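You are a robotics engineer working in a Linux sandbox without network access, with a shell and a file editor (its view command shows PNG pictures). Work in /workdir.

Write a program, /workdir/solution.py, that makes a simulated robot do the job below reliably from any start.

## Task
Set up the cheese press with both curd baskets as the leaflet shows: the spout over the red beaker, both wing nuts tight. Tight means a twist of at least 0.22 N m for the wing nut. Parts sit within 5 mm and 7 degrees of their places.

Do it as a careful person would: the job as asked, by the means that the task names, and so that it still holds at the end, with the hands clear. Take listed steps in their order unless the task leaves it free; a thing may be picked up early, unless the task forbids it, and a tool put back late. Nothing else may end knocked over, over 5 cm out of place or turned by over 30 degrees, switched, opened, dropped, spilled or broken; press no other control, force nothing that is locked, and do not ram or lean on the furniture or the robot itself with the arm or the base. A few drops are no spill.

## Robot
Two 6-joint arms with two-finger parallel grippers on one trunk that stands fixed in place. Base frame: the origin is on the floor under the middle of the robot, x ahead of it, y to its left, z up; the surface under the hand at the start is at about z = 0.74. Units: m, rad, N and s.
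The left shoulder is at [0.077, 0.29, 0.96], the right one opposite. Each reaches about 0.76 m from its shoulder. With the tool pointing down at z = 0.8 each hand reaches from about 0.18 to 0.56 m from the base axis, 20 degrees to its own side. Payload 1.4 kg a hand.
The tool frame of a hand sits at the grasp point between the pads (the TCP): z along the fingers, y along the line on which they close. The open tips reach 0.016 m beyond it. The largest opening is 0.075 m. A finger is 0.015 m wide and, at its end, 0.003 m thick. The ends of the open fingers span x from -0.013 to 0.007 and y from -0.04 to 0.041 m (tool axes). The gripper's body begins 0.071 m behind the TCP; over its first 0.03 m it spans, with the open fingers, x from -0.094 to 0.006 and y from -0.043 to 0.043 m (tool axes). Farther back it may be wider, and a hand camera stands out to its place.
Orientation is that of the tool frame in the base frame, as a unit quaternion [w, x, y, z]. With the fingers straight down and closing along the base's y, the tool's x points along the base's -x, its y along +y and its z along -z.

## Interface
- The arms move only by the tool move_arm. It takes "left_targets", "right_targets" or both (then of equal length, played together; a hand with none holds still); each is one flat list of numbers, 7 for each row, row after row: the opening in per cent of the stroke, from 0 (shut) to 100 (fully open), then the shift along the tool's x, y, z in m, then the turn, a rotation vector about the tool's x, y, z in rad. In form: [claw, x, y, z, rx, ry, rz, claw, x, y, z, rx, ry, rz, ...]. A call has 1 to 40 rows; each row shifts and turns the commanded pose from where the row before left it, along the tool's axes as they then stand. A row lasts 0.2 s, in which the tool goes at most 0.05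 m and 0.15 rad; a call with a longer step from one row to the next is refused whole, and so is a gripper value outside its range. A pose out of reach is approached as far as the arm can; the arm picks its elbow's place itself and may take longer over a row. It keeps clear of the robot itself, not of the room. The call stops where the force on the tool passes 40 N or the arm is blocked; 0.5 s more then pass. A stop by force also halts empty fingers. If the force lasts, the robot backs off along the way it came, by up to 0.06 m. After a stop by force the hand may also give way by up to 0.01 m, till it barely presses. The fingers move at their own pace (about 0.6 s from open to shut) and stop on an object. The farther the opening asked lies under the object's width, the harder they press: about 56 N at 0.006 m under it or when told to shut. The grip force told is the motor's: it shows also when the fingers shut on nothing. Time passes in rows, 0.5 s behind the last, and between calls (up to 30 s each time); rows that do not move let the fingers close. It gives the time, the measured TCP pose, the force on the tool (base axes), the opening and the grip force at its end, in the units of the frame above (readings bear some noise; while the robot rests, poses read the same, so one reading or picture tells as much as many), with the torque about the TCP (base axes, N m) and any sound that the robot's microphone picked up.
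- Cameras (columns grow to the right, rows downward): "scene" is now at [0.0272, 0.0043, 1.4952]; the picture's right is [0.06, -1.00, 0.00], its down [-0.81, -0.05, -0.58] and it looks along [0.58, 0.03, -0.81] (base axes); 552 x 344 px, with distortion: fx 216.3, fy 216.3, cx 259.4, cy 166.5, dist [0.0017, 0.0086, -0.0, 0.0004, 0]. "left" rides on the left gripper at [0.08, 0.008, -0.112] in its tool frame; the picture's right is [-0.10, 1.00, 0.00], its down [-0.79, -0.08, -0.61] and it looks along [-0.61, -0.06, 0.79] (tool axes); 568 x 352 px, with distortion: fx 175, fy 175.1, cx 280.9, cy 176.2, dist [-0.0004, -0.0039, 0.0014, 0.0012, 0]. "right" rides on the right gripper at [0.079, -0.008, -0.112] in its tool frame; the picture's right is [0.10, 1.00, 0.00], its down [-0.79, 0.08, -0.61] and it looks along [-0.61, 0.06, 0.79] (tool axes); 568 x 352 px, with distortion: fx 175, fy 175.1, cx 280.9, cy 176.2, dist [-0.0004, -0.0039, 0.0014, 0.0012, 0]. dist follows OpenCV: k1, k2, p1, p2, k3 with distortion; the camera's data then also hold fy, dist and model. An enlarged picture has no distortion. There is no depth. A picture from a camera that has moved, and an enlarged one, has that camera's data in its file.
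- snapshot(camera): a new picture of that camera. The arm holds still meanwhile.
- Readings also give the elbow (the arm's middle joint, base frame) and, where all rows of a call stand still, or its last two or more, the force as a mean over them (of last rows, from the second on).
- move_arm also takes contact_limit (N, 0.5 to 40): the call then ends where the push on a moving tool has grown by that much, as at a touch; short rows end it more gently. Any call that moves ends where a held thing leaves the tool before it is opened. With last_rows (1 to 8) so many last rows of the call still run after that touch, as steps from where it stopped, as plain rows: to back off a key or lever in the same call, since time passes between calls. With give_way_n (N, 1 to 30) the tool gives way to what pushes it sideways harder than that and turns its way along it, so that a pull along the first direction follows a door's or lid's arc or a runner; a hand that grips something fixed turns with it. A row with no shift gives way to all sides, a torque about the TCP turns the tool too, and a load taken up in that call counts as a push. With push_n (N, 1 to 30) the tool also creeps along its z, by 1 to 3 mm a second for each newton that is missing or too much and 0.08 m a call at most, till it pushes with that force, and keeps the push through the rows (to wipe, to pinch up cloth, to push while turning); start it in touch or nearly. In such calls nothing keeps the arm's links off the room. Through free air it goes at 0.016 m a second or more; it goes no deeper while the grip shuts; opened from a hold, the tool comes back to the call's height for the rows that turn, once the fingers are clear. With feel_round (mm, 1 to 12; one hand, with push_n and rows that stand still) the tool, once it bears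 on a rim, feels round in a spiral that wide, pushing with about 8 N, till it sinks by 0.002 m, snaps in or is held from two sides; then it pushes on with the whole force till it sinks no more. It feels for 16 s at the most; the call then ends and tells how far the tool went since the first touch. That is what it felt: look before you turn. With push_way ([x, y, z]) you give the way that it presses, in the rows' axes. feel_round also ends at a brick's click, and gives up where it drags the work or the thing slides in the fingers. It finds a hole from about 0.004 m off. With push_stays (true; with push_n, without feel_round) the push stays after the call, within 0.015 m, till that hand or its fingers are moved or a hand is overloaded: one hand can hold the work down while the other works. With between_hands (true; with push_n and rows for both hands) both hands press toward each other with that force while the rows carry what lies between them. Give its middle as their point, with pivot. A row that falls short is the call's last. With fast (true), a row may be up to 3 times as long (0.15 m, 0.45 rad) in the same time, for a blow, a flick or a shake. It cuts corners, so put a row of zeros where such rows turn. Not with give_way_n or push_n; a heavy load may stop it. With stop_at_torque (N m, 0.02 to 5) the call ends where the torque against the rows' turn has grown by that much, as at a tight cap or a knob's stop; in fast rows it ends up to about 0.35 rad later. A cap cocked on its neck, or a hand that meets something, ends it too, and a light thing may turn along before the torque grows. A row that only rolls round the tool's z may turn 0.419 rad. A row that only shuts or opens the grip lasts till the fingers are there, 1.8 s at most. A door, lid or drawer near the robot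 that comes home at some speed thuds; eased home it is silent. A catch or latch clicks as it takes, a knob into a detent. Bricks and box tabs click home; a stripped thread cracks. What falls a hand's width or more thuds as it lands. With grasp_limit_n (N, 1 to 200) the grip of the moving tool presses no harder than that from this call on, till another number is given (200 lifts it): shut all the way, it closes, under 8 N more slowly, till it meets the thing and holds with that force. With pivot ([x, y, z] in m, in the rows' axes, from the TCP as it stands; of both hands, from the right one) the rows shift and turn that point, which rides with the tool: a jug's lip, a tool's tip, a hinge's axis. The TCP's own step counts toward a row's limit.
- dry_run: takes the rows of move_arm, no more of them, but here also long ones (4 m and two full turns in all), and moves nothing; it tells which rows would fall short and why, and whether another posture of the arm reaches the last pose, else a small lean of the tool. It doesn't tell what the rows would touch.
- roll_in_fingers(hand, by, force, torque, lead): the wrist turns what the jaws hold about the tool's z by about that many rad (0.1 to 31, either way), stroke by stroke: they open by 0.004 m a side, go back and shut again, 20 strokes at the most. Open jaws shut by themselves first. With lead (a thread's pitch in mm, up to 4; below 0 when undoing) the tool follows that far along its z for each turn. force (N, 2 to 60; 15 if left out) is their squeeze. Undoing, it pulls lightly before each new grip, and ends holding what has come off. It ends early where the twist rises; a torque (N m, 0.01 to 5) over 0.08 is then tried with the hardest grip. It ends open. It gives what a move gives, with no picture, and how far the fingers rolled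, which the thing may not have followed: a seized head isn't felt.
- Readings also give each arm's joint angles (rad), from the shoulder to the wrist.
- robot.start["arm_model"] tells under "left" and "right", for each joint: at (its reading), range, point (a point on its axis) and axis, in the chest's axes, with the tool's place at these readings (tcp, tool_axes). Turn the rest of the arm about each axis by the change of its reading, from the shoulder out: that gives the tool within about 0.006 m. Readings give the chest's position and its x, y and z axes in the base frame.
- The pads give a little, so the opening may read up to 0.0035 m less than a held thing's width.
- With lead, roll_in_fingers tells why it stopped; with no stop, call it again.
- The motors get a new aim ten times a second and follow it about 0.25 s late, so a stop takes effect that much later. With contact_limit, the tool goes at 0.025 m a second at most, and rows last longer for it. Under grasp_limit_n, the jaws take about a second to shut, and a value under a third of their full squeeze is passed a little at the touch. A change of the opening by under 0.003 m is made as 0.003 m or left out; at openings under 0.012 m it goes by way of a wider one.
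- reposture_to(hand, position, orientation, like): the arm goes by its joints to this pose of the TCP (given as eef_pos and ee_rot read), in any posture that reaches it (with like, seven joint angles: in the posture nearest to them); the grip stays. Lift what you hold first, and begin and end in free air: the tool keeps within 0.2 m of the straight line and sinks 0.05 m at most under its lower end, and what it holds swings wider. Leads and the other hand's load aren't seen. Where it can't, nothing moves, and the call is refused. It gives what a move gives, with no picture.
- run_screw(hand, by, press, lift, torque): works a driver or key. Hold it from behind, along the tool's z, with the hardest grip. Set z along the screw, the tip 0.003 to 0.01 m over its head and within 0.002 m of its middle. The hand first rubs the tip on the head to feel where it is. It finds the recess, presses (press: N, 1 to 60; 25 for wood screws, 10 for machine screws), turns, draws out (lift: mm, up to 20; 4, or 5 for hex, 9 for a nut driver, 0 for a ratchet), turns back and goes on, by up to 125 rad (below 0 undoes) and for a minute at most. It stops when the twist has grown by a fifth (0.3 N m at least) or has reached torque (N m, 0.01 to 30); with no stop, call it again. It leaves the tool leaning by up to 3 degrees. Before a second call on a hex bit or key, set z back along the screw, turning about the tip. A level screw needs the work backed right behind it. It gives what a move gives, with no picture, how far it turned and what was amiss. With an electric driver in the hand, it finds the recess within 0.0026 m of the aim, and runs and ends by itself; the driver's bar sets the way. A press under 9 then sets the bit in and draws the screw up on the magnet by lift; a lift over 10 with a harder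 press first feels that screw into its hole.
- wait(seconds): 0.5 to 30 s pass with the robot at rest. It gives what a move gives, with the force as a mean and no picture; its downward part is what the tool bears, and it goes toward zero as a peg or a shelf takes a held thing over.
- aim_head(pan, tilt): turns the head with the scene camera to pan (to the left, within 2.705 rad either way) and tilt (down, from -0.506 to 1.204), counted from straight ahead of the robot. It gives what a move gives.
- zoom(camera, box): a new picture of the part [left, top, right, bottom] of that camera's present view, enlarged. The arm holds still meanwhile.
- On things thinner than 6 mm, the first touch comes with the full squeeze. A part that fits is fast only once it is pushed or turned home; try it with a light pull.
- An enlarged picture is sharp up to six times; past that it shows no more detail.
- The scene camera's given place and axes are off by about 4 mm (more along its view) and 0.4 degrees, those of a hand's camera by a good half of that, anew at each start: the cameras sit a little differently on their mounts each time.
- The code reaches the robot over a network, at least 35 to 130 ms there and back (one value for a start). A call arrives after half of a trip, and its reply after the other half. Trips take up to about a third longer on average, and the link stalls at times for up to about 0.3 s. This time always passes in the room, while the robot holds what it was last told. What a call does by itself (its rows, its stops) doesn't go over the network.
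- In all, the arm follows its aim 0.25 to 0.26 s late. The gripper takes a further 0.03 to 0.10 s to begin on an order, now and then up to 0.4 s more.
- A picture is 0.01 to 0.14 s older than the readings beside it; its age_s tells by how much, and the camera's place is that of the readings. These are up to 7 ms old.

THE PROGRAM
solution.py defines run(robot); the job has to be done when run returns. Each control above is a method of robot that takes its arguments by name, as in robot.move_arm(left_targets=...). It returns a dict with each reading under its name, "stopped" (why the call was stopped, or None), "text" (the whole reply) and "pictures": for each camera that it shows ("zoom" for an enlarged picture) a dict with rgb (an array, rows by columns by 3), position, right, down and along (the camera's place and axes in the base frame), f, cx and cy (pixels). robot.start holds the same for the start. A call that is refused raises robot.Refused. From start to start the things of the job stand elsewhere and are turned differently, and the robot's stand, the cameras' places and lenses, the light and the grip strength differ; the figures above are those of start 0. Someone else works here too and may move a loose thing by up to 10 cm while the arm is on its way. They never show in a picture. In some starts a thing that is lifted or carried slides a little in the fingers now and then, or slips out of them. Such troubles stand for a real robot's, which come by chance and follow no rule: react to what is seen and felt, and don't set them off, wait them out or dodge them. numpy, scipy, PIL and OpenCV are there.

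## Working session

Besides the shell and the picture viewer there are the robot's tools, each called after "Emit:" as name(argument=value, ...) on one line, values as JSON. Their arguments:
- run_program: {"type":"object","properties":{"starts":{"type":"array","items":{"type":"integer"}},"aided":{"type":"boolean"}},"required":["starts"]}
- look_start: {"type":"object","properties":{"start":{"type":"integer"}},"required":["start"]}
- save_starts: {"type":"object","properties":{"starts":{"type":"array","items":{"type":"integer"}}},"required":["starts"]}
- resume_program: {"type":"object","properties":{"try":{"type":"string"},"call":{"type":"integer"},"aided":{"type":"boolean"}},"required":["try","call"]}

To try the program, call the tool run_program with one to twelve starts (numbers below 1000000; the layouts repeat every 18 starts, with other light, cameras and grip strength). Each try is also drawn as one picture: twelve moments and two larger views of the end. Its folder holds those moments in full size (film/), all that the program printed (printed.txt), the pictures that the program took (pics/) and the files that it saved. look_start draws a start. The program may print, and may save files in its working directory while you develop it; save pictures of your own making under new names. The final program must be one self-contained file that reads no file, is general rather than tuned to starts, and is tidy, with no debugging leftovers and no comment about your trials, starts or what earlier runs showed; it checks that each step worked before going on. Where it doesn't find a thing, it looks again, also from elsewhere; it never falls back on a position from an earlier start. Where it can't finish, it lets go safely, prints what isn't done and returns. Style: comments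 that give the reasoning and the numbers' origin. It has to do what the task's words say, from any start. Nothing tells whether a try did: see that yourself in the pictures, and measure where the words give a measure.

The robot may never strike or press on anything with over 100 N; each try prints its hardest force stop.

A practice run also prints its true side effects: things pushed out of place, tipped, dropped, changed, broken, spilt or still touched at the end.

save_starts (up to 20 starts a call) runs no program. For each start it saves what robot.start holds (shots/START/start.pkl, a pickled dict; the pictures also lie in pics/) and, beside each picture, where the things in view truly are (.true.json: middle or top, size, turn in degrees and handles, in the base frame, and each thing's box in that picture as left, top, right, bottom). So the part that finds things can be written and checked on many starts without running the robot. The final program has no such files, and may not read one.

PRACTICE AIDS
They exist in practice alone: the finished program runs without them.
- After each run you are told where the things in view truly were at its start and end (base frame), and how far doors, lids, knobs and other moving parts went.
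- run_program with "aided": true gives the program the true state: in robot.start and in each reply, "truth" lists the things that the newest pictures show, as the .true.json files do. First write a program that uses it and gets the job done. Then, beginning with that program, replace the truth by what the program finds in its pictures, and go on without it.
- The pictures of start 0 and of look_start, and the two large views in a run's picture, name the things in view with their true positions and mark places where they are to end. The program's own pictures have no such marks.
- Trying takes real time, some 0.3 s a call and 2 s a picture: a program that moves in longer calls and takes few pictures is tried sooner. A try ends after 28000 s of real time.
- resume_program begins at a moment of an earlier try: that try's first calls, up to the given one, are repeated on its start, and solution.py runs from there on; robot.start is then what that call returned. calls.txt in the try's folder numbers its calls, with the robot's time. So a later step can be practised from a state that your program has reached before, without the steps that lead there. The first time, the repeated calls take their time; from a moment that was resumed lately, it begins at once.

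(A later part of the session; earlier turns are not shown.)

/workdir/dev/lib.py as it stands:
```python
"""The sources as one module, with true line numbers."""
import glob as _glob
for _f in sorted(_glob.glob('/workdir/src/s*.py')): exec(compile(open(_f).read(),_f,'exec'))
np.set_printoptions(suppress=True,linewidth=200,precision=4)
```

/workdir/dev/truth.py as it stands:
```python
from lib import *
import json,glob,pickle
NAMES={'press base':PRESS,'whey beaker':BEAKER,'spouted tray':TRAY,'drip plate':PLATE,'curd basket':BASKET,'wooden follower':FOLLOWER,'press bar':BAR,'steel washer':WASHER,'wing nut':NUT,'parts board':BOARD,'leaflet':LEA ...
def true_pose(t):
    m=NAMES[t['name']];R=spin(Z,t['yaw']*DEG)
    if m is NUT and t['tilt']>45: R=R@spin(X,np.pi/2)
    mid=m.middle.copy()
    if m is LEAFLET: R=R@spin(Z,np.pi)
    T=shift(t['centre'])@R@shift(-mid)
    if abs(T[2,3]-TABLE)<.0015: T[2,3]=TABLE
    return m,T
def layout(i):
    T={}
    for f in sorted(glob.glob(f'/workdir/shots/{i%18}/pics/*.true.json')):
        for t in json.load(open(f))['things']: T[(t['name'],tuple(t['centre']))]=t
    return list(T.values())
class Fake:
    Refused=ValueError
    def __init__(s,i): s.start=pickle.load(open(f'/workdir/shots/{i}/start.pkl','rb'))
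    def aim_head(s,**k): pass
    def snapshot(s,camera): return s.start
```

```bash
cd /workdir && cat src/s9_job.py
```

```text
# ---------------------------------------------------------------------------- finding the parts

def parked(arm):
    return np.array([1.5 * arm.sign, 0, -0.1, -0.3, 0, 0])


class Surveyor(World):
    """Finds the parts and the arms' errors."""

    def park(self, arm):
        """Swings the arm out to its side, where it hides nothing on the table."""
        if travel_cost(arm.joints, parked(arm)) > 0.03:
            self.travel(arm, parked(arm))

    def unfold(self):
        """Raises both hands straight up, then parks them, before anything has been seen."""
        for arm in self.arms:
            raised = arm.joints - [0, 0.5, 0, 0, 0, 0]
            with suppress(Trouble):     # a planned route then has to do it
                for goal in (raised, np.r_[parked(arm)[0], raised[1:]], parked(arm)):
                    arm.follow(np.linspace(arm.aim(), goal, 20)[1:], 40 * MM)

    def viewpoints(self, arm, points, distance, room, leans=(-0.3, 0.8), count=600):
        """Random postures in which the arm's camera looks at a point from about that far."""
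        bearing = np.arctan2(*(points - arm.foot[:3, 3]).T[1::-1])
        tools = (spin(Z, bearing + RANDOM.normal(0, 0.6, count))
                 @ spin(Y, -RANDOM.uniform(*leans, count)) @ DOWN
                 @ spin(Z, RANDOM.normal(0, 0.6, count)))
        # The point is to lie in the picture's upper half, which the hand does not fill.
        sight = RANDOM.normal([0, -0.3, 1], [0.25, 0.15, 0], (count, 3))
        sight *= (distance * RANDOM.uniform(0.8, 1.25, count) / length(sight))[:, None]
        tools[:, :3, 3] = points - (tools @ arm.camera.local @ shift(sight))[:, :3, 3]
        joints = arm.solve(tools)
        joints = joints[leeway(joints) > 0.08]
        return joints[self.room(arm, joints, arm.opening) > room][:40] if len(joints) else []

    def calibrate(self, arm):
        """Learns the arm's errors by looking at the press from where they show most."""
        def worth(joints):
            effort = 1 + travel_cost(arm.joints, joints)
            with arm.as_if_at(joints):
                doubt = self.belief.doubt(arm.camera, self.press).diagonal()
                seen = self.outline(arm.camera, self.press)[1]
            return np.sqrt(doubt[:3].sum() + 0.04 * doubt[3:].sum()) * seen ** 2 / effort

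        self.park(self.other(arm))
        views = 0
        for _ in range(12):
            choices = self.viewpoints(arm, carry(self.press.pose(), [0, 0, 0.08]), 0.32,
                                      0.049 if views < 2 else 0.035)
            if len(choices):
                self.travel(arm, max(choices, key=worth))
                views += self.sees(arm.camera, self.press)
            if views == 6:
                return
        raise Trouble(f'the {arm.side} hand does not see the press')

    def search(self, camera, zoom):
        """Finds missing things in their order till one fails; returns where that one might be."""
        view = Search(self, camera, zoom)
        for thing in sorted(self.missing, key=lambda thing: list(KINDS).index(thing.model)):
            leads = view.find(thing)
            if thing in self.missing and thing.model is LEAFLET:
                self.missing.remove(thing)      # it stands beyond the parts and is not needed
            elif thing in self.missing:
                return thing, leads
        return None, []

    def peek(self, thing, leads):
        """Looks for the thing with the hands, first where the scene camera does not see."""
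        grid = np.stack(np.meshgrid(np.arange(0.13, 0.75, 0.025), np.arange(-0.6, 0.75, 0.025),
                                    TABLE + 5 * MM), -1).reshape(-1, 3)
        grid = grid[self.clearance(grid[:, None], 0, self.things[1:]) > 0.01]
        chances = 0.02 + self.hidden(grid, self.scene.pose()[:3, 3])

        def in_sight(arm, joints):
            with arm.as_if_at(joints):
                eye, pixels = arm.camera.pose()[:3, 3], arm.camera.pixels(grid)
                # Small parts need a near view, flat ones a steep one.
                seen = (np.all((pixels > 30) & (pixels < arm.camera.size - 30), 1)
                        & (length(grid - eye) < min(0.45, 1.5 * (eye[2] - TABLE))))
                seen[seen] = ~self.hidden(grid[seen], eye, arms=[arm])
            return seen

        for _ in range(10):
            weights = chances * (1 + 10 * sum(length(grid - lead) < 0.09 for lead in leads))
            targets = RANDOM.choice(grid, 600, p=weights / weights.sum())
            views = [(arm, joints) for arm in self.arms
                     for joints in self.viewpoints(arm, targets, 0.3, 0.03, (-0.7, 0.8))]
            arm, joints = max(views, key=lambda view: weights @ in_sight(*view))
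            self.park(self.other(arm))
            self.travel(arm, joints)
            chances[in_sight(arm, joints)] *= 0.1
            leads = leads + self.search(arm.camera, 2)[1][:1]
            if thing not in self.missing:
                return
        raise Trouble(f'a {thing.model.name} is not found')

    def survey(self):
        while self.missing:
            for arm in self.arms:
                self.park(arm)
            thing, leads = self.search(self.scene, 3)
            if thing:
                self.peek(thing, leads)


# ---------------------------------------------------------------------------- carrying

CAUTIONS = (1, 0.6, 0.3, 0)     # if no grasp has the usual room, one with less has to do


class Seat:
    """Where a kind of part is to go: a pose on the base, which is the press or the table.

    The part has a close fit from entry (mm) above it, and is let go at drop above it.  It rests
    on the part in another seat, and inside that can only be play off its middle.  rods are those
    that it goes down on.
    """

    def __init__(self, model, base, place, entry=3, on=None, play=None, drop=0, rods=(), **freedom):
        self.model, self.base, self.place, self.on, self.play = model, base, place, on, play
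        self.entry, self.drop, self.rods = entry * MM, drop * MM, rods
        self.freedom = dict(freedom, hover=max(entry - drop + 18, 30) * MM)
        self.part = None
        # What it rests on leaves a follower or the plate no play; a rod centres its part anyway.
        self.slack = (8 if rods else 3.5 if play and play < 1 else 2.3) * MM

    def guides(self):
        return [guide for guide in (self.on and self.on.part, self.base) if guide]

    def pose(self):
        place = self.place.copy()
        if self.play:
            off = (inverse(self.base.pose()) @ self.on.part.pose())[:2, 3]
            place[:2, 3] = off * max(0, 1 - self.play * MM / (length(off) + 1e-9))
        return self.base.pose() @ place

    def station(self, world, thing):
        station = Station(world, thing, rise(self.drop) @ self.pose(), **self.freedom)
        station.seat = self
        return station

    def arrival(self, world, arm):
        """The turn with which the held part best arrives, as it has come to lie in the fingers."""
        pinch, grasp = arm.way.pinch, arm.way.roll @ inverse(arm.held.local)
        for caution in CAUTIONS:
            cost, tool = best_tools(world, arm, arm.held, rise(self.drop) @ self.pose(),
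                                    pinch.turns @ grasp, pinch.opening, caution=caution,
                                    **self.freedom)
            if cost[0] < np.inf:
                return tool[0] @ inverse(grasp)
        raise Trouble(f'the {self.model.name} has slid too far in the fingers')

    def holds(self, thing):
        """Whether the part sits here, well within the task's 5 mm and 7 degrees."""
        off = inverse(self.base.pose() @ self.place) @ thing.pose()
        askew = abs(heading(off)) if self.model is TRAY else 0
        if self.model is NUT:   # it goes on down its thread
            off[2, 3] = max(off[2, 3], 0)
        return (length(off[:2, 3]) < self.slack and abs(off[2, 3]) < 3 * MM
                and max(tilt(off), askew) < 5 * DEG)


# Aims (mm) for a part that catches: along the camera's sight, where it judges worst, and across.
RETRIES = [(0, 0), (1.2, 0), (-1.2, 0), (0, 0), (2.4, 0), (-2.4, 0), (0, 1.2), (0, -1.2)]


class Porter(Surveyor):
    """Takes parts from place to place."""

    def spots(self, thing, count):
        """Seats on free table, among the places where parts have stood; a nut may also lie."""
        model, others = thing.model, [other for other in self.things if other is not thing]
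        corners = self.ground[RANDOM.integers(len(self.ground), size=(20 * count, 3))]
        places = np.einsum('ni,nij->nj', RANDOM.dirichlet([1, 1, 1], len(corners)), corners)
        poses = spin(Z, RANDOM.uniform(-np.pi, np.pi, len(places)))
        if model is NUT:
            poses[::2] = poses[::2] @ spin(X, np.pi / 2)
        poses[:, :3, 3] = places * [1, 1, 0]
        poses = rise(TABLE - carry(poses, model.hull)[..., 2].min(1)) @ poses
        shares = np.linspace(0, 1, 4)[:, None, None]
        points = (model.middle + shares * (model.hull - model.middle)).reshape(-1, 3)
        free = self.clearance(carry(poses, points), 0, others) > 0.025
        return [Seat(model, self.table, rise(-TABLE) @ pose) for pose in poses[free][:count]]

    def station(self, thing):
        """Where the thing is now."""
        for caution in CAUTIONS:
            station = Station(self, thing, thing.level(), caution=caution)
            if station.least() < np.inf:
                break
        return station

    def plan(self, starts, seat, direct=True):
        """Which of the parts to take, how, and whither: to the seat, or first to a spot."""
        for count in (0, 60, 120, 240):
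            choices = []
            for thing, start in starts.items():
                spots = [spot.station(self, thing)
                         for spot in self.spots(thing, count)] if count else []
                cost, station = next_station(start, seat.station(self, thing), spots, direct)
                choices.append((cost, thing, start, station))
            cost, thing, start, station = min(choices, key=lambda choice: choice[0])
            if cost < (np.inf if count else 2.5 * HAND_OVER):
                return thing, Carry(start, station), station.seat
        raise Trouble(f'neither arm can bring the {seat.model.name} to its place')

    def move(self, thing, way, seat):
        self.suspect = thing
        self.pick_up(thing, way)
        self.set_down(way.arm, seat)

    def pick_up(self, thing, way):
        arm, name = way.arm, thing.model.name

        def tool(height):
            return aloft(thing.level() @ way.tool, height)

        self.park(self.other(arm))
        arm.opening = way.pinch.opening
        self.travel(arm, tool(HOVER))
        arm.way = way
        for height in (HOVER, 0.022):
            arm.settle(tool(height), within=2 * MM)
            if not self.confirms(arm, thing):
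                raise Trouble(f'the {name} is not where it was')
        arm.settle(tool(0.018), within=1 * MM)
        floor = -4 * MM if way.pinch.scrapes or thing.lies() else 0
        if arm.lower(tool(floor), stride=5 * MM) + floor > 3 * MM:
            raise Trouble(f'the fingers met something on their way round the {name}')
        arm.grip(0, grasp_limit_n=way.pinch.force)
        if not way.pinch.fits(arm.width):
            raise Trouble(f'the fingers missed the {name}')
        thing.put(arm, thing.pose(), thing.doubts(1.5, 1.5, 3, 3))
        way.roll = inverse(thing.level()) @ thing.pose()
        arm.held = thing
        arm.glide(aloft(arm.pose(), HOVER))
        self.look(arm.camera, [thing])

    def watch(self, arm, seat, cameras):
        """Looks at the held part together with what it has to fit."""
        thing, guides = arm.held, seat.guides()
        thing.loosen(thing.doubts(0.3, 0.3, 0.5, 0.3))
        for guide in guides:    # the press creeps when it is touched
            guide.loosen(guide.doubts(0.2, 0.05, 0.05, 0.1))
        tips = [carry(self.press.pose(), [x * MM, 0, (ROD_TOP + 8) * MM]) for x in seat.rods]
        views = [tip + 0.03 * np.r_[np.eye(3), -np.eye(3)] for tip in tips] or [np.concatenate(
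            [carry(pose, thing.model.hull) for pose in (thing.pose(), seat.pose())])]
        if seat.rods and self.scene in cameras:
            self.look(self.scene, [self.press])
        seen = np.array([[(score or 0) > FOUND for score in self.look(camera, [thing] + guides, view)]
                         for camera in cameras for view in views]).any(0)
        if not seen[0]:
            raise Trouble(f'the {thing.model.name} is not seen in the hand')
        return seen[1:].any()

    def set_down(self, arm, seat):
        """Lines the held part up over its seat, lowers it, and lets go once it is seen there."""
        thing, turn = arm.held, seat.arrival(self, arm)

        def tool(height, aside=(0, 0)):
            return shift([*aside, height]) @ seat.pose() @ turn @ arm.way.roll @ inverse(thing.local)

        self.travel(arm, tool(seat.entry + 0.022))
        if seat.base is self.table:     # nothing has to fit here, so it only feels for the top
            arm.settle(tool(0.014), thing.local[:3, 3], within=2 * MM)
            arm.lower(tool(-0.01), thing.local[:3, 3])
            return self.let_go(arm, seat, turn)
        arm.settle(tool(seat.entry + 0.02), thing.local[:3, 3], within=1.5 * MM)
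        if not self.watch(arm, seat, [arm.camera, self.scene]):
            raise Trouble('the press is not where it was')
        for along, across in RETRIES:
            arm.settle(tool(seat.entry + 0.008), thing.local[:3, 3], within=1 * MM)
            self.watch(arm, seat, [arm.camera, self.scene])
            sight = thing.pose()[:3, 3] - arm.camera.pose()[:3, 3]
            aside = spin(Z, np.arctan2(sight[1], sight[0]))[:2, :2] @ [along * MM, across * MM]
            point = thing.local[:3, 3]
            arm.settle(tool(seat.entry + 0.004, aside), point, within=0.5 * MM)
            if seat.entry > 0.01 and arm.lower(tool(seat.entry - 4 * MM, aside), point,
                                               stride=1.5 * MM if seat.rods else 3 * MM) > 2 * MM:
                continue
            with suppress(Slip):    # a nut stays behind where it meets the thread
                arm.lower(tool(seat.drop or -3 * MM), point, guided=bool(seat.rods))
            self.watch(arm, seat, [arm.camera])
            off = inverse(seat.pose() @ turn) @ thing.pose()
            if thing.pose()[2, 3] < seat.pose()[2, 3] + seat.drop + 3 * MM and (
                    length(off[:2, 3]) < max(4 * MM, seat.slack)):
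                return self.let_go(arm, seat, turn)
        raise Trouble(f'the {thing.model.name} does not go into its place')

    def let_go(self, arm, seat, turn):
        thing = arm.held
        arm.glide(rise(1 * MM) @ arm.pose())
        pose = thing.pose()
        arm.grip(arm.way.pinch.opening)
        arm.held = None
        if thing.lies():
            pose = rise(seat.pose()[2, 3] - pose[2, 3]) @ pose
        else:
            pose = upright(seat.pose() @ turn if seat.rods else pose, seat.pose()[2, 3])
        doubt = thing.rests(2, 3) if seat.base is self.table else thing.doubts(1.5, 1.5, 1.5, 2)
        if seat.rods:   # it is on the rods within its holes' play, wherever it has pushed them
            doubt = thing.doubts(0.4, 1, 1, 0.25 if thing.model is BAR else 4)
            self.press.loosen(self.press.rests(1, 0.5))
        thing.put(seat.base, pose, doubt)
        arm.glide(rise(HOVER) @ arm.pose())
        arm.way = None
        if not any([self.sees(camera, thing) for camera in (arm.camera, self.scene)]):
            raise Trouble(f'the {thing.model.name} is not seen where it was let go')

    def put_away(self, arm):
        """Sets the held part down on the table, with the grasp that it has."""
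        thing, way = arm.held, arm.way
        spots = self.spots(thing, 200)
        tools = np.array([spot.pose() for spot in spots]) @ way.roll @ inverse(thing.local)
        costs = hand_costs(self, arm, tools, way.pinch.opening, thing, HOVER)
        self.set_down(arm, spots[np.argmin(costs + 3 * length((tools - arm.pose())[:, :3, 3]))])

    def clear_hands(self):
        """Gets both hands empty and parked, from wherever a trouble has left them."""
        for arm in self.arms:
            if arm.held and not (arm.way.pinch.fits(arm.width) and self.sees(arm.camera, arm.held)):
                arm.held.put(None, arm.held.pose(), np.zeros((6, 6)))
                self.lose(arm.held)
                arm.held = None
            if arm.way:
                with suppress(Trouble):
                    if not arm.held:
                        arm.grip(arm.way.pinch.opening)
                    arm.glide(aloft(arm.pose(), HOVER))
            if arm.held:
                self.put_away(arm)
            arm.way = None
        for arm in self.arms:
            self.park(arm)

    def recover(self):
        """Checks on everything that is in view, and searches for what is not where it was."""
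        self.clear_hands()
        for thing in self.things[1:]:
            if thing is self.suspect and thing.parent is not self.press:
                self.lose(thing)
            elif (thing is self.suspect or thing.parent is not self.press) and (
                    self.outline(self.scene, thing)[1] > 0.5 and thing.model is not LEAFLET
                    and not self.sees(self.scene, thing)):
                self.lose(thing)
        for seat in self.seats:
            thing = self.suspect
            if (thing in self.missing and seat.model is thing.model and seat.part in (None, thing)
                    and (not seat.on or seat.on.part)
                    and length((thing.pose() - seat.pose())[:3, 3]) < 0.09):
                self.look_in(seat, thing)
        self.survey()

    def look_in(self, seat, thing):
        """A part that was lost near its seat may well sit in it."""
        def in_sight(arm, joints):
            with arm.as_if_at(joints):
                return self.outline(arm.camera, thing)[1]

        thing.put(self.press, seat.pose(), np.zeros((6, 6)))
        self.regain(thing)
        score = 0
        try:
            views = [(arm, joints) for arm in self.arms for joints in self.viewpoints(
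                arm, carry(seat.pose(), thing.model.middle), 0.19 + thing.model.radius, 0.025)]
            if views:
                arm, joints = max(views, key=lambda view: in_sight(*view))
                self.travel(arm, joints)
                self.look(arm.camera, [self.press])
                thing.loosen(thing.doubts(2, 4, 4, 10))
                turns = spin(Z, np.arange(6 if thing.model is NUT else 1) * np.pi / 6)
                score = self.suppose(arm.camera, thing, thing.local @ turns)
        finally:
            if score < FOUND + 0.15:    # the parts below it have like edges
                self.lose(thing)


# ---------------------------------------------------------------------------- the job

REACH = 0.55    # farther from both shoulders than this, a hand cannot swing round a rod
PULL = 0.035    # the press is drawn nearer by this much at most, well within the task's 5 cm


class Job(Porter):

    def __init__(self, robot):
        super().__init__(robot)
        self.press, self.ground = self.missing[0], None
        self.suspect = None     # the part last handled
        self.twists = [0.12]    # what the motors read while a nut runs free
        self.seats = []

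        def seat(model, x, y, z, entry, **options):
            self.seats.append(Seat(model, self.press, shift([x * MM, y * MM, z * MM]), entry,
                                   **options))
            return self.seats[-1]

        # The leaflet's order.  The heights add up from the parts' sizes.
        seat(BEAKER, 0, RING_Y, PLINTH, 3)
        below = seat(TRAY, 0, 0, PEDESTAL, 7)
        for model, z, entry, play in ((BASKET, 62, 14, 3), (FOLLOWER, 90, 24, 0.5),
                                      (PLATE, 115, 7, 0.3), (BASKET, 126, 14, 3),
                                      (FOLLOWER, 154, 24, 0.5)):
            below = seat(model, 0, 0, z, entry, on=below, play=play)
        self.bar = seat(BAR, 0, 0, 186, 37, rods=(-ROD_X, ROD_X))
        for x in (-ROD_X, ROD_X):   # the fingers reach below a washer, so it slides the last bit
            seat(WASHER, x, 0, 204, 19, on=self.bar, drop=7, rods=[x], tips=(0, -10, 10, -20, 20))
        # A rod's top 11 mm have no thread.
        self.nuts = [seat(NUT, x, 0, 212, 11, on=self.bar, rods=[x], spins=range(0, 180, 15))
                     for x in (-ROD_X, ROD_X)]
        self.undone = [f'the {seat.model.name} is not in place' for seat in self.seats]
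        self.undone.append('the wing nuts are not tight')

    def insist(self, step, *arguments):
        """Does a step; after a trouble it sorts things out and begins that step anew."""
        for self.troubles in range(6):
            try:
                if self.troubles:
                    self.recover()
                return step(*arguments)
            except Trouble as trouble:
                print(f'Trouble: {trouble}.')
        raise Trouble('six tries have failed')

    def work(self):
        self.unfold()
        self.insist(self.get_ready)
        # The far nut comes first, as the hand passes close over the near rod to turn it.
        self.nuts.sort(key=lambda seat: -seat.pose()[0, 3])
        for seat in self.seats[:-2]:
            for nut in self.all(NUT):
                self.insist(self.make_way, nut)
            if seat is self.bar:
                self.insist(self.draw_near, self.press.pose()[:3, 3].copy())
            self.insist(self.fill, seat)
            self.undone.pop(0)
        # Each nut is run down before the next is tightened, so that the bar comes down level.
        self.insist(self.screw, self.nuts[0], False)
        self.undone.pop(0)
        self.insist(self.screw, self.nuts[1], True)
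        self.undone.pop(0)
        for seat in 3 * self.nuts:
            if self.insist(self.screw, seat, True) < 60 * DEG:
                break
        self.undone.pop(0)
        self.inspect()

    def inspect(self):
        """A last look at the beaker and the spout; the stack itself is clamped by now."""
        self.clear_hands()
        for seat in self.seats[:2]:
            seat.part.loosen(seat.part.rests(1, 1))
            score, seat.slack = self.look(self.scene, [seat.part])[0], 5 * MM
            if score is not None and score < FOUND or not seat.holds(seat.part):
                self.undone.append(f'the {seat.model.name} is not seen in its place')

    def get_ready(self):
        self.look(self.scene, [self.table])
        self.search(self.scene, 3)
        if self.press in self.missing:
            raise Trouble('the press is not found')
        for arm in self.arms:
            self.calibrate(arm)
        self.survey()
        self.ground = np.array([thing.pose()[:3, 3] for thing in self.things
                                if thing.model not in (CHASSIS, LEAFLET)])

    def fill(self, seat):
        """Brings a part to the seat, by way of the table where one grasp will not do."""
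        taken = [other.part for other in self.seats if other is not seat]
        for _ in range(5):
            parts = [part for part in self.all(seat.model) if part not in taken]
            there = [part for part in parts if part.parent is self.press]
            if there and seat.holds(there[0]):
                seat.part = there[0]
                return
            if there:   # each new grasp may shift what is below, so less is asked of the next try
                seat.slack = max(seat.slack, min(seat.slack + 1.2 * MM, 4.7 * MM))
            self.move(*self.plan({part: self.station(part) for part in there or parts}, seat))
        raise Trouble(f'the {seat.model.name} does not stay in its place')

    def pull(self):
        """The arm that is to draw the press nearer, and the shift: none if both rods are near."""
        ways = [min([(arm, (arm.foot - seat.pose())[:3, 3] * [1, 1, 0]) for arm in self.arms],
                    key=lambda way: length(way[1])) for seat in self.nuts]
        arm, way = max(ways, key=lambda way: length(way[1]))
        return arm, way / length(way) * PULL * (length(way) > REACH)

    def make_way(self, nut):
        """Sets a nut aside if the finished stack would shut it in."""
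        start = self.station(nut)
        pulled = shift(self.pull()[1]) @ self.press.pose()
        ghosts = [self.add(model, pulled) for model in (PRESS, STACK)]
        try:
            if Station(self, nut, nut.level()).least() < 2 * HAND_OVER or start.least() == np.inf:
                return
            aside = self.plan({nut: start}, self.nuts[0], direct=False)
        finally:
            self.things = [thing for thing in self.things if thing not in ghosts]
        self.move(*aside)

    def draw_near(self, origin):
        """Pulls the press nearer by a rod, held so low that it slides and does not tip."""
        arm, pull = self.pull()
        if not pull.any() or length(self.press.pose()[:3, 3] - origin) > PULL / 4:
            return
        grips = shift([(x * MM, 0, z * MM) for x in (-ROD_X, ROD_X) for z in (75, 90, 105)])
        tools = (self.press.pose() @ grips[:, None, None]
                 @ spin(Z, np.arange(0, 360, 10) * DEG)[:, None]
                 @ spin(Y, np.array([-60, -67, -74]) * DEG) @ DOWN @ rise(-5 * MM)).reshape(-1, 4, 4)
        costs = sum(hand_costs(self, arm, poses, 0.03, ignore, 0) for poses, ignore in (
            (tools, None), (tools @ rise(-0.04), None), (shift(pull) @ tools, self.press)))
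        if costs.min() == np.inf:
            return
        grip = inverse(self.press.pose()) @ tools[costs.argmin()]
        self.park(self.other(arm))
        arm.opening = 0.03
        self.travel(arm, self.press.pose() @ grip @ rise(-0.04))
        if not self.sees(arm.camera, self.press):
            raise Trouble('the press is not where it was')
        arm.settle(self.press.pose() @ grip, within=1 * MM)
        start = arm.pose()
        try:
            arm.grip(0, grasp_limit_n=200)
            # The soft arm stretches by a few centimetres before the press follows.
            for share in np.arange(0.15, 2.5, 0.15):
                arm.glide(shift(share * pull) @ start, 3 * MM)
                if (arm.pose() - start)[:3, 3] @ pull > 0.9 * PULL ** 2:
                    break
        finally:
            moved = shift((arm.pose() - start)[:3, 3])
            arm.glide(moved @ start)
            arm.grip(0.03)
            arm.glide(moved @ start @ rise(-0.04))
        # It has turned about the rod by some degrees as it trailed.
        rod = shift([np.sign(grip[0, 3]) * ROD_X * MM, 0, 0])
        poses = moved @ self.press.pose() @ rod @ spin(Z, np.arange(-12, 13, 4) * DEG) @ inverse(rod)
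        self.press.loosen(self.press.rests(4, 2))
        if self.suppose(self.scene, self.press, poses) < FOUND or not self.sees(arm.camera, self.press):
            raise Trouble('the press is not seen after the pull')

    def screw(self, seat, tight):
        """Sets a nut on and turns it down to its washer, or till it is tight; returns how far."""
        self.fill(seat)
        nut, bar = seat.part, self.bar.part
        self.suspect = nut
        swing = max((Swing(self, arm, nut) for arm in self.arms),
                    key=lambda swing: swing.span - swing.cost / 2)
        arm, total, fast = swing.arm, 0, False
        if swing.span < 90 * DEG:
            raise Trouble('neither hand can swing round the wing nut')

        def height():
            """Finds the wings; returns how far the nut is above its washer.

            Under one nut alone the bar gives way and tilts, so a level bar's height counts too.
            """
            nut.loosen(np.diag(sigmas(0.1, 0.3, 0.1, 10) ** 2))
            bar.loosen(bar.doubts(0.2, 0.15, 0.1, 0.1))
            self.press.loosen(self.press.rests(0.5, 0.3))
            turns = nut.local @ spin(Z, np.arange(6) * np.pi / 6)
            if self.suppose(arm.camera, nut, turns, [bar, self.press]) < FOUND:
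                raise Trouble('the wing nut is not seen on its rod')
            over_bar = inverse(np.array([bar.local, self.bar.place])) @ nut.local
            return over_bar[:, 2, 3].min() - BAR.height - WASHER.height

        self.park(self.other(arm))
        arm.opening = STRADDLE
        self.travel(arm, swing.tool(swing.swung) @ rise(-0.03))
        height()
        try:
            arm.glide(swing.tool(swing.swung))
            for _ in range(70):     # 7 mm of thread are 35 of the shortest strokes
                above = height()
                if fast and above < 2.5 * MM or not tight and above < 0.5 * MM:
                    return total
                # The stop comes about a millimetre after the washer is touched.
                step = 6 if above < 1 * MM else 25 if above < 2.5 * MM else 180
                turned, fast = swing.stroke(step * DEG, self.twists)
                total += turned
            raise Trouble('the wing nut does not come down')
        finally:
            arm.grip(STRADDLE)
            arm.glide(swing.tool(swing.swung) @ rise(-0.03))


def run(robot):
    job = Job(robot)
    try:
        job.work()
    except (Trouble, robot.Refused) as trouble:
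        print(f'Given up: {trouble}.')
    with suppress(Trouble, robot.Refused):
        job.clear_hands()
    print('Not done: ' + '; '.join(job.undone) + '.' if job.undone else 'The press is set up.')
```

```bash
cd /workdir && cat src/s6x_search.py dev/hooks.py
```

```text
# ---------------------------------------------------------------------------- search
# A part is first guessed by its tint, then proved by its edges in an enlarged picture.

# Each tint is log(red / green) and log(green / blue), less the blue table's, which takes out the
# light's colour.  The parts are of two woods.
BLUE, PALE, WOOD, BRASS, RED, UNSEEN = 1, 2, 4, 8, 16, 32   # bits, as a pixel may have two
TINTS = [(BLUE, (0, 0)), (PALE, (0.22, 0.3)), (WOOD, (0.36, 0.56)), (WOOD, (0.53, 0.73)),
         (BRASS, (0.43, 1.1)), (RED, (0.8, 0.2))]


class Kind:
    """What to search for: so many of a model, of this tint, alike after a turn by period.

    marks are the points that have to show the tint, and in_view is the share of them that leaves
    its turn beyond doubt.  rests are the ways that it may rest (degrees about its x), and levels
    (mm) the heights that it may rest at.  A rival is a part that could pass for it.
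    """

    def __init__(self, model, count, tint, period, in_view=0.6, marks=None, rests=(0,),
                 levels=(0,), rival=None):
        self.model, self.count, self.tint, self.in_view = model, count, tint, in_view
        self.rival, self.small = rival, int(len(levels) > 1)
        self.marks = model.inside if marks is None else marks
        self.points = np.concatenate([model.inside[:50], self.marks[-50:]])
        turns = spin(Z, np.arange(0, max(period, 1), 15) * DEG)
        poses = np.concatenate([turns @ spin(X, rest * DEG) for rest in rests])
        foot = carry(poses, model.inside.mean(0)) * [1, 1, 0]
        foot[:, 2] = carry(poses, model.hull)[..., 2].min(1) * (tilt(poses) > 1)
        self.poses, self.levels = shift(-foot) @ poses, TABLE + np.multiply(levels, MM)
        self.spacing = np.clip(length(model.inside[:, :2]).max() / 10, 2 * MM, 10 * MM)
        around = model.middle + RANDOM.uniform(-1.6, 1.6, (4000, 3)) * model.radius
        self.around = around[abs(model.distance(around) - 3 * self.spacing) < 1.5 * self.spacing]


# In the order of search: a part that could pass for another comes after it, as does a part that
# may lie on another.  A nut stands, lies on its hub, or leans from its hub onto both wings.
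SMALL = (0, 8, 16, PLINTH, 204)     # the table, the parts board, its rails, the press, its bar
# Where the washers would show if the board were the other way round.
BARE = np.concatenate([WASHER.inside[:25] + [0, -y * MM, 0.01] for y in RAILS])
KINDS = {kind.model: kind for kind in (
    Kind(PRESS, 1, WOOD, 360), Kind(LEAFLET, 1, PALE, 360), Kind(BASKET, 2, PALE, 0),
    Kind(TRAY, 1, PALE, 360, in_view=0.7, marks=Model('spout', TRAY.shapes[-1:]).inside),
    Kind(PLATE, 1, PALE, 0), Kind(BAR, 1, WOOD, 180, rival=BOARD),
    Kind(FOLLOWER, 2, WOOD, 0), Kind(BOARD, 1, WOOD, 360, marks=BARE), Kind(BEAKER, 1, RED, 0),
    Kind(WASHER, 2, PALE, 0, levels=SMALL),
    Kind(NUT, 2, BRASS, 360, in_view=0.8, rests=(0, 90, 118), levels=SMALL))}


class Search:
    """Searches one camera's whole view."""

    def __init__(self, world, camera, zoom):
        self.world, self.camera = world, camera
        self.picture = camera.panorama(zoom)
        logs = np.log(self.picture.smooth + 2)
        tints = logs[..., :2] - logs[..., 1:]
        bluish = tints[::4, ::4].reshape(-1, 2)
        tints -= np.median([(-0.15, -0.17), *bluish[bluish.sum(1) < -0.1]], 0)
        nearest = np.argmin([length(tints - np.float32(tint)) for _, tint in TINTS], 0)
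        tints = np.array([name for name, _ in TINTS], np.uint8)[nearest]
        # Glare washes a tint out, so there it may also be the next richer one.
        glare = (self.picture.smooth.max(-1) > 240) & (tints & (PALE | WOOD) > 0)
        tints[glare] |= tints[glare] << 1
        blue = cv2.erode(np.uint8(tints == BLUE), np.ones((9, 9)))
        self.table = np.zeros_like(blue)
        if blue.any():
            cv2.fillConvexPoly(self.table, cv2.convexHull(cv2.findNonZero(blue)), 1)
        parts = [thing for thing in world.things if thing is not world.table]
        tints[self.mask(lambda points, eye: world.hidden(points, eye, parts), 2)] = UNSEEN
        self.tints = tints, tints.copy()    # for the large parts and for the small ones
        for thing in parts:
            self.strike_out(thing)

    def behind(self, pixels, level):
        """The points at this level that lie behind the pixels, 1.6 m off at most."""
        rays = np.insert((pixels - self.picture.centre) / self.picture.f, 2, 1, -1)
        pose = self.camera.pose()
        rays, drop = rays @ pose[:3, :3].T / length(rays)[..., None], level - pose[2, 3]
        return pose[:3, 3] + rays * drop / np.minimum(rays[..., 2:], drop / 1.6)

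    def mask(self, hides, margin=1):
        """The pixels where the table is hidden, with a margin of so many times 5 pixels."""
        grid = np.stack(np.meshgrid(*[np.arange(2, size, 5) for size in self.picture.size]), -1)
        eye = self.camera.pose()[:3, 3]
        coarse = np.uint8([hides(row, eye) for row in self.behind(grid, TABLE)])
        coarse = cv2.dilate(coarse, None, iterations=margin)
        return cv2.resize(coarse, self.table.shape[::-1], interpolation=cv2.INTER_NEAREST) > 0

    def strike_out(self, thing):
        """A known thing tells nothing more, but small parts may still lie on a wooden base."""
        back = inverse(thing.pose())
        mask = self.mask(lambda points, eye: thing.model.hides(carry(back, points), carry(back, eye)))
        large, small = self.tints
        large[mask] = UNSEEN
        if thing.model in (PRESS, BOARD, BAR):
            small[mask & (small == WOOD)] = BLUE
        else:
            small[mask] = UNSEEN

    def pixels(self, points):
        return self.picture.project(carry(inverse(self.camera.pose()), points))

    def tints_at(self, kind, points):
        """The tints that the points show, and which of them are the kind's own."""
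        pixels = self.pixels(points)
        x, y = np.moveaxis(np.rint(pixels).astype(int).clip(0, self.picture.size - 1), -1, 0)
        tints = np.where(self.picture.inside(pixels, 0), self.tints[kind.small][y, x], UNSEEN)
        return tints, tints & kind.tint > 0

    def merits(self, kind, pose, places):
        """Up to 1 where the part, shifted there, shows its tint with the table's all round it."""
        tints, own = self.tints_at(kind, places[:, None] + carry(pose, kind.points))
        merits = own.mean(1) + 0.4 * (tints == UNSEEN).mean(1)
        fair = (merits > 0.4) & own.any(1)
        if fair.any():
            eye = carry(inverse(pose), self.camera.pose()[:3, 3] - places[fair].mean(0))
            around = kind.around[~kind.model.hides(kind.around, eye)
                                 & ~kind.model.hides(kind.around, 2 * kind.model.middle - eye)]
            tints, own = self.tints_at(kind, places[fair, None] + carry(pose, around[:80]))
            merits[fair] -= 0.5 * own.mean(1) + 0.1 * (tints != BLUE).mean(1)
        return merits * fair

    def guesses(self, kind):
        """Poses on a grid near the tint, and their merits."""
        near = cv2.dilate(self.tints[kind.small] & kind.tint, np.ones((9, 9))) * self.table
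        poses, merits = [np.zeros((0, 4, 4))], [[]]
        for level in kind.levels:
            cells = np.rint(self.behind(np.argwhere(near)[:, ::-1], level) / kind.spacing)
            cells = np.unique(cells[:, 0] + 1j * cells[:, 1]) * kind.spacing
            places = np.stack([cells.real, cells.imag, np.full(len(cells), level)], 1)
            if level > TABLE:   # there has to be a top face to rest on
                under, over = (self.world.clearance(places[:, None] + [0, 0, z], 0, self.world.things)
                               for z in (-4 * MM, 10 * MM))
                places = places[(under < 0) & (over > 8 * MM)]
            for some, pose in product(np.array_split(places, len(places) // 2000 + 1), kind.poses):
                merit = self.merits(kind, pose, some)
                poses.append(shift(some[merit > 0.4]) @ pose)
                merits.append(merit[merit > 0.4])
        return np.concatenate(poses), np.concatenate(merits)

    def leads(self, kind):
        """For each likely place, best first: its best poses, one for each turn."""
        poses, merits = self.guesses(kind)
        order = np.argsort(-merits)[:20000]
        poses, merits = poses[order], merits[order]
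        middles = self.behind(self.pixels(carry(poses, kind.model.inside.mean(0))), TABLE)
        leads, least = [], 0.7 * merits.max(initial=0)
        while len(poses) and merits[0] > least and len(leads) < 4:
            apart = length(middles - middles[0]) / kind.spacing
            # Along a line of sight, a part rests on the first top face that there is.
            feet = carry(poses, kind.model.hull)[..., 2].min(1)
            rival = (apart < 8) & (merits > merits[0] - 0.15)
            near = poses[(apart < 8) & (feet > feet[rival].max() - 4 * MM)]
            firsts = np.unique(near[:, :3, :3].round(2) + 0, axis=0, return_index=True)[1]
            leads.append(near[np.sort(firsts)[:10]])
            poses, merits, middles = (part[apart > 12] for part in (poses, merits, middles))
        return leads

    def suppose(self, thing, pose):
        thing.put(None, pose, np.zeros((6, 6)))
        thing.loosen(thing.rests(KINDS[thing.model].spacing / MM + 1, 9))

    def trial(self, thing, picture, pose):
        """Fits the thing near the pose.  Returns the fit's worth, whether it is proof, and more."""
        kind = KINDS[thing.model]
        self.suppose(thing, pose)
        fit = self.world.fit(picture, thing)
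        if not fit:
            return 0, False, pose, None
        seen = self.camera.pose() @ fit.pose
        worth = fit.score + self.merits(kind, seen, np.zeros((1, 3)))[0]
        tints, own = self.tints_at(kind, carry(seen, kind.marks))
        # True finds reach 1.35 to 1.95 in edges and tints together, others 1.15.
        return worth, (fit.score > FOUND + 0.1 and worth > 1.2 and own.mean() > 0.5
                       and np.mean(tints != UNSEEN) > kind.in_view), pose, fit

    def find(self, thing):
        """Puts a missing thing into the world if it is found; else returns where it might be."""
        world, kind, trials = self.world, KINDS[thing.model], []
        leads = self.leads(kind)
        for poses in leads:
            pixels = self.camera.pixels(carry(poses[0], kind.model.hull * 1.3))
            picture = self.camera.enlarge(pixels.min(0) - 4, pixels.max(0) + 4)
            rivals = [self.trial(rival, picture, poses[0] @ spin(Z, turn * DEG))[0]
                      for rival in world.missing if rival.model is kind.rival
                      for turn in (90, 270)]
            trials += [trial for trial in (self.trial(thing, picture, pose) for pose in poses)
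                       if trial[0] > max(rivals, default=0)]
        _, proved, pose, fit = max(trials, key=lambda trial: trial[0], default=[False] * 4)
        if not proved:
            return [poses[0, :3, 3] for poses in leads]
        self.suppose(thing, pose)
        thing.loosen(thing.rests(30, 30))
        world.belief.fuse(self.camera, thing, fit.pose, *fit.evidence())
        world.regain(thing)
        self.strike_out(thing)
        return []
"""Development harness: call counting, logging of fits, checkpoints."""
from truth import *
import lib,time,os,functools,traceback
class Proxy:
    def __init__(s,robot): s._r=robot;s.n=0;s.start=robot.start;s.Refused=robot.Refused;s.last=robot.start;s.clock=robot.start['clock'];s.truth=[]
    def __getattr__(s,k):
        if k.startswith('_'): raise AttributeError(k)
        f=getattr(s._r,k)
        def g(**kw):
            r=f(**kw);s.n+=1;s.last=r;s.clock=r.get('clock',s.clock)
            if 'left_eef_pos' in r: s.reading=r
            if r.get('truth'): s.truth=r['truth']
            if r.get('stopped'): say('STOPPED',r['stopped'])
            if 'out of reach' in r.get('text',''): say('STOPPED',[l for l in r['text'].splitlines() if 'out of reach' in l])
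            for line in r.get('text','').splitlines():
                if any(w in line.lower() for w in('sound','heard','thud','click','crack')): say('SOUND',line)
            return r
        return g
    def __getstate__(s): return {'n':s.n}
    def __setstate__(s,d): s.__dict__.update(d)
G={'log':open('log.txt','a') if 'runs' in os.getcwd() else None,'t0':time.time(),'k':0,'fits':[]}
def say(*a): print(f"[{G['robot'].n:4d} {G['robot'].clock:5.0f}s {time.time()-G['t0']:4.0f}]",*a,file=G['log'],flush=True)
def mm(v): return np.round(np.asarray(v)*1e3,1)
def md(g): return f'{mm(g[:3])} {np.degrees(g[3:]).round(1)}'
def overlay(pic,fits):
    im=pic.rgb.copy()
    for f in fits:
        for T,c in((f.expected,(255,0,255)),(f.pose,(0,255,0))):
            for u in pic.project(carry(T,f.points))[::1 if c[1] else 3]: cv2.circle(im,tuple((u*16).astype(int)),12,c,-1,cv2.LINE_AA,4)
    return im
_fit=World.fit
def fit(self,pic,thing,*jolt):
    f=_fit(self,pic,thing,*jolt)
    if G.get('quiet'): return f
    if not hasattr(pic,'k'): G['k']=pic.k=G['robot'].n;pic.fits=[]
    if f is None: say('  fit',pic.camera.name,thing.model.name,'not in view');return f
    if jolt and pic.fits and f.score<pic.fits[-1].score+.06: return f
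    g=gap(f.expected,f.pose);pic.fits.append(f);R=thing.pose()[:3,:3]
    say(f'  {"JOLT" if jolt else "fit"} {pic.camera.name} {thing.model.name} n={len(f.points)} sc={f.score:.2f} d={md(np.r_[R@g[:3],R@g[3:]])} chi={np.sqrt(g@f.prior@g):.1f} sig={mm(np.sqrt(f.doubt.diagonal()[:3]))}')
    os.makedirs('fits',exist_ok=True);cv2.imwrite(f'fits/{pic.k:04d}.jpg',overlay(pic,pic.fits)[...,::-1],[cv2.IMWRITE_JPEG_QUALITY,80])
    return f
World.fit=fit
_find=Search.find
def find(self,thing):
    G['quiet']=True
    try: r=_find(self,thing)
    finally: G['quiet']=False
    say('find',self.camera.name,thing.model.name,'MISSING '+str(np.round(r,3).tolist()) if thing in self.world.missing else f'{thing.pose()[:3,3].round(3)} tilt {np.degrees(tilt(thing.pose())):.0f} {off_truth(thing)}');return r
Search.find=find
def off_truth(th):
    m=th.model;ts=[t for t in G['robot'].truth if NAMES.get(t['name']) is m]
    if not ts: return ''
    c=carry(th.pose(),m.middle);t=min(ts,key=lambda t:length(c-t['centre']))
    return f"| est-true {mm(c-t['centre'])} true {t['centre']} tilt {t['tilt']} yaw {t['yaw']}"
def wrap(cls,name,fmt):
    f=getattr(cls,name)
    @functools.wraps(f)
    def g(self,*a,**k):
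        r=f(self,*a,**k);say(name,fmt(self,r,*a,**k));return r
    setattr(cls,name,g)
wrap(Arm,'settle',lambda s,r,tool,point=PAD,**k:f'{s.side} miss {mm(s.miss(tool,point))} {np.degrees(length(gap(s.pose(),tool)[3:])):.2f}')
wrap(Arm,'lower',lambda s,r,tool,point=PAD,**k:f'{s.side} above {mm(r)} miss {mm(s.miss(tool,point))} F {G["robot"].last[s.side+"_force"]}')
if os.environ.get('STEER'): wrap(Arm,'steer',lambda s,r,tool,point,onward=0,free=0:f'      miss {mm(s.miss(rise(onward)@tool,point))} rot {np.degrees(gap(s.pose(),tool)[3:]).round(2)} lead {mm(s.lead[:3])}')
wrap(Arm,'grip',lambda s,r,o,**k:f'{s.side} {mm(o)} -> {mm(s.width)} {s.squeeze}N')
wrap(World,'travel',lambda s,r,arm,goal:f'{arm.side} to {arm.pose()[:3,3].round(3)} q {arm.joints.round(2)}')
def calib(job):
    for a in job.arms: say(a.side,'dq',np.degrees(a.offset).round(1),'sag',mm(a.sag),'foot',mm(a.foot_error),'cam',md(gap(a.camera.mount,a.camera.local)))
def compare(job,only=None):
    G['robot'].snapshot(camera='scene')
    for t in G['robot'].last.get('truth',[]):
        m=NAMES[t['name']]
        if only is not None and m is not only.model or not job.all(m): continue
        th=min(job.all(m),key=lambda th:length(carry(th.pose(),m.middle)-t['centre']))
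        if only in(None,th): say('  truth',m.name,'est-true',mm(carry(th.pose(),m.middle)-t['centre']),'true',t['centre'],'tilt',t['tilt'],'est',np.degrees(tilt(th.pose())).round(1),'yaw',t['yaw'])
def checkpoint(job,name):
    pickle.dump(job,open(f'{name}.pkl','wb'));say('CHECKPOINT',name,'call',job.robot.n)
for _cls in (Model,Pinch):
    def _red(self): 
        for k,v in vars(lib).items():
            if v is self: return (_get,(k,))
        for m,ps in PINCHES.items():
            if self in ps: return (_pinch,(m,ps.index(self)))
    _cls.__reduce__=_red
def _get(k): return getattr(lib,k)
def _pinch(m,i): return PINCHES[m][i]
def begin(robot):
    G['robot']=Proxy(robot);return G['robot']
def resume(robot,path):
    job=pickle.load(open(path,'rb'));n=job.robot.n;job.robot.__init__(robot);job.robot.n=n;G['robot']=job.robot
    for a in job.arms: a.offset,a.sag,a.foot_error,a.play=np.split(a.errors,[6,11,14])
    return job
def which(robot): return int(os.getcwd().split('start')[-1].split('_')[0])

def truths(job,names=('wing nut',)):
    r=G['robot'].snapshot(camera='scene')
    for t in r.get('truth',[]):
        if t['name'] in names: say('  TRUTH',{k:v for k,v in t.items() if k not in('box','size','name')})
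def shot(job,name,arm,point,r=.04):
    ims=[]
    for cam in (arm.camera,job.scene):
        px=cam.pixels(point+r*np.r_[np.eye(3),-np.eye(3)]);ims.append(cv2.resize(cam.enlarge(px.min(0),px.max(0)).rgb,(568,352)))
    cv2.imwrite(f'shot_{name}.jpg',np.vstack(ims)[...,::-1])
def state(arm,tag=''):
    r=G['robot'].reading;T=arm.pose();A=arm.links(arm.aim())[-1];g=gap(T,A);R=T[:3,:3]
    say(tag,'pad',mm(carry(T,PAD)),'lag',md(np.r_[R@g[:3],R@g[3:]]),'F',r[arm.side+'_force'],'M',r[arm.side+'_moment'],'w',mm(arm.width),'held',mm(arm.held.pose()[:3,3]) if arm.held else '')

def before(cls,name,fmt):
    f=getattr(cls,name)
    @functools.wraps(f)
    def g(self,*a,**k):
        say('>>',name,fmt(self,*a,**k))
        try: return f(self,*a,**k)
        except Trouble as t:
            if not hasattr(t,'told'): t.told=1;say('!! TROUBLE',t,'@',' < '.join(f'{x.name}:{x.lineno}' for x in traceback.extract_tb(t.__traceback__)[::-1] if x.name!='g'))
            raise
    setattr(cls,name,g)
def lean(T): return f'{np.degrees(np.arcsin(-T[2,0])):.0f}'
before(Porter,'move',lambda s,th,c,to:f"{th.model.name} {th.pose()[:3,3].round(3)} {c.arm.side} pinch {PINCHES[th.model].index(c.pinch)} cost {c.cost:.1f} lean {lean(th.level()@c.tool)} to {to.base.model.name} {to.pose()[:3,3].round(3)}")
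for _n in('recover','clear_hands','survey'): before(Porter,_n,lambda s:'')
before(Porter,'put_away',lambda s,a:a.side)
before(Porter,'peek',lambda s,t,l:t.model.name)
before(Porter,'lose',lambda s,t:t.model.name)
wrap(Porter,'look_in',lambda s,r,seat,t:f'{t.model.name} {t in s.things} {off_truth(t)}')
wrap(Seat,'arrival',lambda s,r,w,a:f'lean {lean(s.pose()@r@a.way.roll@inverse(a.held.local))} slid {md(gap(a.way.tool,a.way.roll@inverse(a.held.local)))}')
_move=Porter.move
def move(s,th,c,to):
    _move(s,th,c,to);say('== moved',th.model.name,'off seat',md(gap(to.base.pose()@to.place,th.pose())),off_truth(th))
Porter.move=move
wrap(Surveyor,'calibrate',lambda s,r,a:f"{a.side} dq {np.degrees(a.offset).round(1)} foot {mm(a.foot_error)} {off_truth(s.press)}")
wrap(Swing,'stroke',lambda s,r,step,tw:f'turned {r[0]/DEG:.0f} tight {r[1]} span {s.span/DEG:.0f} last {np.round(tw[-6:],2)} {off_truth(s.nut)}')
wrap(Swing,'bite',lambda s,r:f'at {s.swung/DEG:.0f} play {r/DEG:.0f} width {mm(s.arm.width)}')
def _stepper(name):
    f=getattr(Job,name)
    @functools.wraps(f)
    def g(self,*a):
        if G['log'] and not any(x.held or x.way for x in self.arms) and not G.get('depth'): checkpoint(self,f'cp{self.robot.n:04d}')
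        G['depth']=G.get('depth',0)+1
        try: return f(self,*a)
        finally: G['depth']-=1
    setattr(Job,name,g);before(Job,name,lambda s,*a:' '.join(x.model.name if hasattr(x,'model') else str(x) for x in a))
for _n in('get_ready','fill','draw_near','screw'): _stepper(_n)
def full(robot,path=None):
    """The whole program, or its rest from a checkpoint."""
    try:
        if path:
            job=resume(robot,path);job.unfold=lambda:0
            if job.ground is not None: job.get_ready=lambda:0
            Job.__getstate__=lambda s:{k:v for k,v in vars(s).items() if k not in('unfold','get_ready')}
            job.undone=['x']*13;lib.Job=lambda r:setattr(lib,'Job',Job) or job;lib.run(job.robot)
        else: lib.run(begin(robot))
    except Enough as e: say('ENOUGH',e);print('ENOUGH',e)
    except BaseException: say(traceback.format_exc());raise
    import resource;u=resource.getrusage(resource.RUSAGE_SELF);say('END cpu',round(u.ru_utime+u.ru_stime),'MB',u.ru_maxrss//1024)

_let_go=Porter.let_go
def let_go(s,arm,seat,turn):
    if seat.rods:
        th=arm.held;off=(th.pose()-seat.pose())[:3,3];v=(th.pose()-arm.camera.pose())[:3,3];a=np.arctan2(v[1],v[0])
        say('ONROD',th.model.name,'along,across,z',mm(spin(Z,-a)[:3,:3]@off),'elev %.0f'%np.degrees(np.arcsin(-v[2]/length(v))),'tilt %.1f'%np.degrees(tilt(th.pose())))
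    return _let_go(s,arm,seat,turn)
Porter.let_go=let_go
class Enough(BaseException): pass
_recover=Porter.recover
def recover(s):
    G['troubles']=G.get('troubles',0)+1
    if G['troubles']>G.get('most',7): raise Enough('too many troubles')
    return _recover(s)
Porter.recover=recover
_send=Arm.send
def send(s,*a,**k):
    if G.get('robot') and time.time()-G['t0']>G.get('minutes',130)*60: raise Enough('out of real time')
    return _send(s,*a,**k)
Arm.send=send
def fast():
    """Only two strokes a nut."""
    G['minutes']=55;_stroke=Swing.stroke
    def stroke(s,*a):
        r=_stroke(s,*a);s.count=getattr(s,'count',0)+1
        if s.count==2: raise StopIteration
        return r
    Swing.stroke=stroke;_screw=Job.screw
    def screw(s,seat,tight):
        if getattr(seat,'done',0): return 0
        try: _screw(s,seat,tight)
        except StopIteration: seat.done=1
        return 0
    Job.screw=screw
```

```bash
cd /workdir && cat dev/t29.py dev/lib.py tools/lg.sh tools/stub_full.py tools/stub_fast.py tools/build.sh tools/sub.py; ls runs/036_start38 runs/036_start48 | head -80; df -h /workdir | tail -1; free -g
```

```text
import sys;sys.path.insert(0,'.')
from hooks import *
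def load(p):
    job=pickle.load(open(p,'rb'))
    for a in job.arms: a.offset,a.sag,a.foot_error,a.play=np.split(a.errors,[6,11,14])
    return job
if __name__=='__main__':
  for p,k in(('036_start43/cp0944.pkl',0),('036_start48/cp0797.pkl',0)):
    job=load('/workdir/runs/'+p);nut=job.nuts[k].part or job.suspect
    for a in job.arms:
        s=Swing(job,a,nut);print(p,a.side,s.span/DEG,s.cost,s.leans/DEG)
        if s.span>2: print(a.solve(s.tool(np.r_[0:s.span+.01:20*DEG,s.span])).round(2))
    print(job.arms[1].offset,pickle.load(open('/workdir/shots/0/start.pkl','rb'))['arm_model']['right']['joints'][0].keys() if 0 else '')
  m=pickle.load(open('/workdir/shots/0/start.pkl','rb'))['arm_model']['right'];print([j['range'] for j in (m['joints'] if 'joints' in m else m)])
"""The sources as one module, with true line numbers."""
import glob as _glob
for _f in sorted(_glob.glob('/workdir/src/s*.py')): exec(compile(open(_f).read(),_f,'exec'))
np.set_printoptions(suppress=True,linewidth=200,precision=4)
#!/bin/bash
# lg.sh run from to [pattern]  -> log lines between calls
awk -v a=$2 -v b=$3 '{n=substr($0,2,4)+0; if(n>=a&&n<=b) print}' /workdir/runs/$1/log.txt | grep -E "${4:-.}" | sed -E 's/^\[ *([0-9]+) +[0-9]+s +[0-9]+\]/\1/; s/ +/ /g; s/\[ /[/g' | cut -c1-${W:-170}
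import sys;sys.path.insert(0,'/workdir/dev')
from hooks import full
def run(robot):
    full(robot)
import sys;sys.path.insert(0,'/workdir/dev')
from hooks import full,fast
def run(robot):
    fast();full(robot)
#!/bin/sh
# concatenates the sources into solution.py
cd /workdir && python - <<'P'
import glob,re
t='\n\n\n'.join(open(f).read().strip('\n') for f in sorted(glob.glob('src/s*.py')))+'\n'
t=re.sub(r'\n{4,}','\n\n\n',t)
open('solution.py','w').write(t);compile(t,'solution.py','exec')
print(len(t.splitlines()),'lines; long:',[i+1 for i,l in enumerate(t.splitlines()) if len(l)>100])
P
def sub(p,*pairs):
    p='/workdir/'+(p if '/' in p else 'src/'+p);s=open(p).read()
    for a,b in pairs:
        assert a in s,(p,a);s=s.replace(a,b)
    open(p,'w').write(s)
def cut(p,start,end,new):
    p='/workdir/'+(p if '/' in p else 'src/'+p);s=open(p).read();a=s.index(start);b=s.index(end,a) if end else len(s)
    open(p,'w').write(s[:a]+new+s[b:])
runs/036_start38:
calls.txt
cp0008.pkl
cp0138.pkl
cp0180.pkl
cp0222.pkl
cp0272.pkl
cp0342.pkl
cp0390.pkl
cp0444.pkl
cp0495.pkl
cp0556.pkl
cp0610.pkl
cp0695.pkl
film
film.png
fits
log.txt
pics
printed.txt
solution.py

runs/036_start48:
calls.txt
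cp0008.pkl
cp0098.pkl
cp0155.pkl
cp0203.pkl
cp0245.pkl
cp0301.pkl
cp0357.pkl
cp0402.pkl
cp0453.pkl
cp0560.pkl
cp0658.pkl
cp0724.pkl
cp0797.pkl
cp0826.pkl
film
film.png
fits
log.txt
pics
printed.txt
solution.py
/dev/vda        252G  5.4G   76G   7% /
               total        used        free      shared  buff/cache   available
Mem:               3           0           3           0           0           3
Swap:              0           0           0
```

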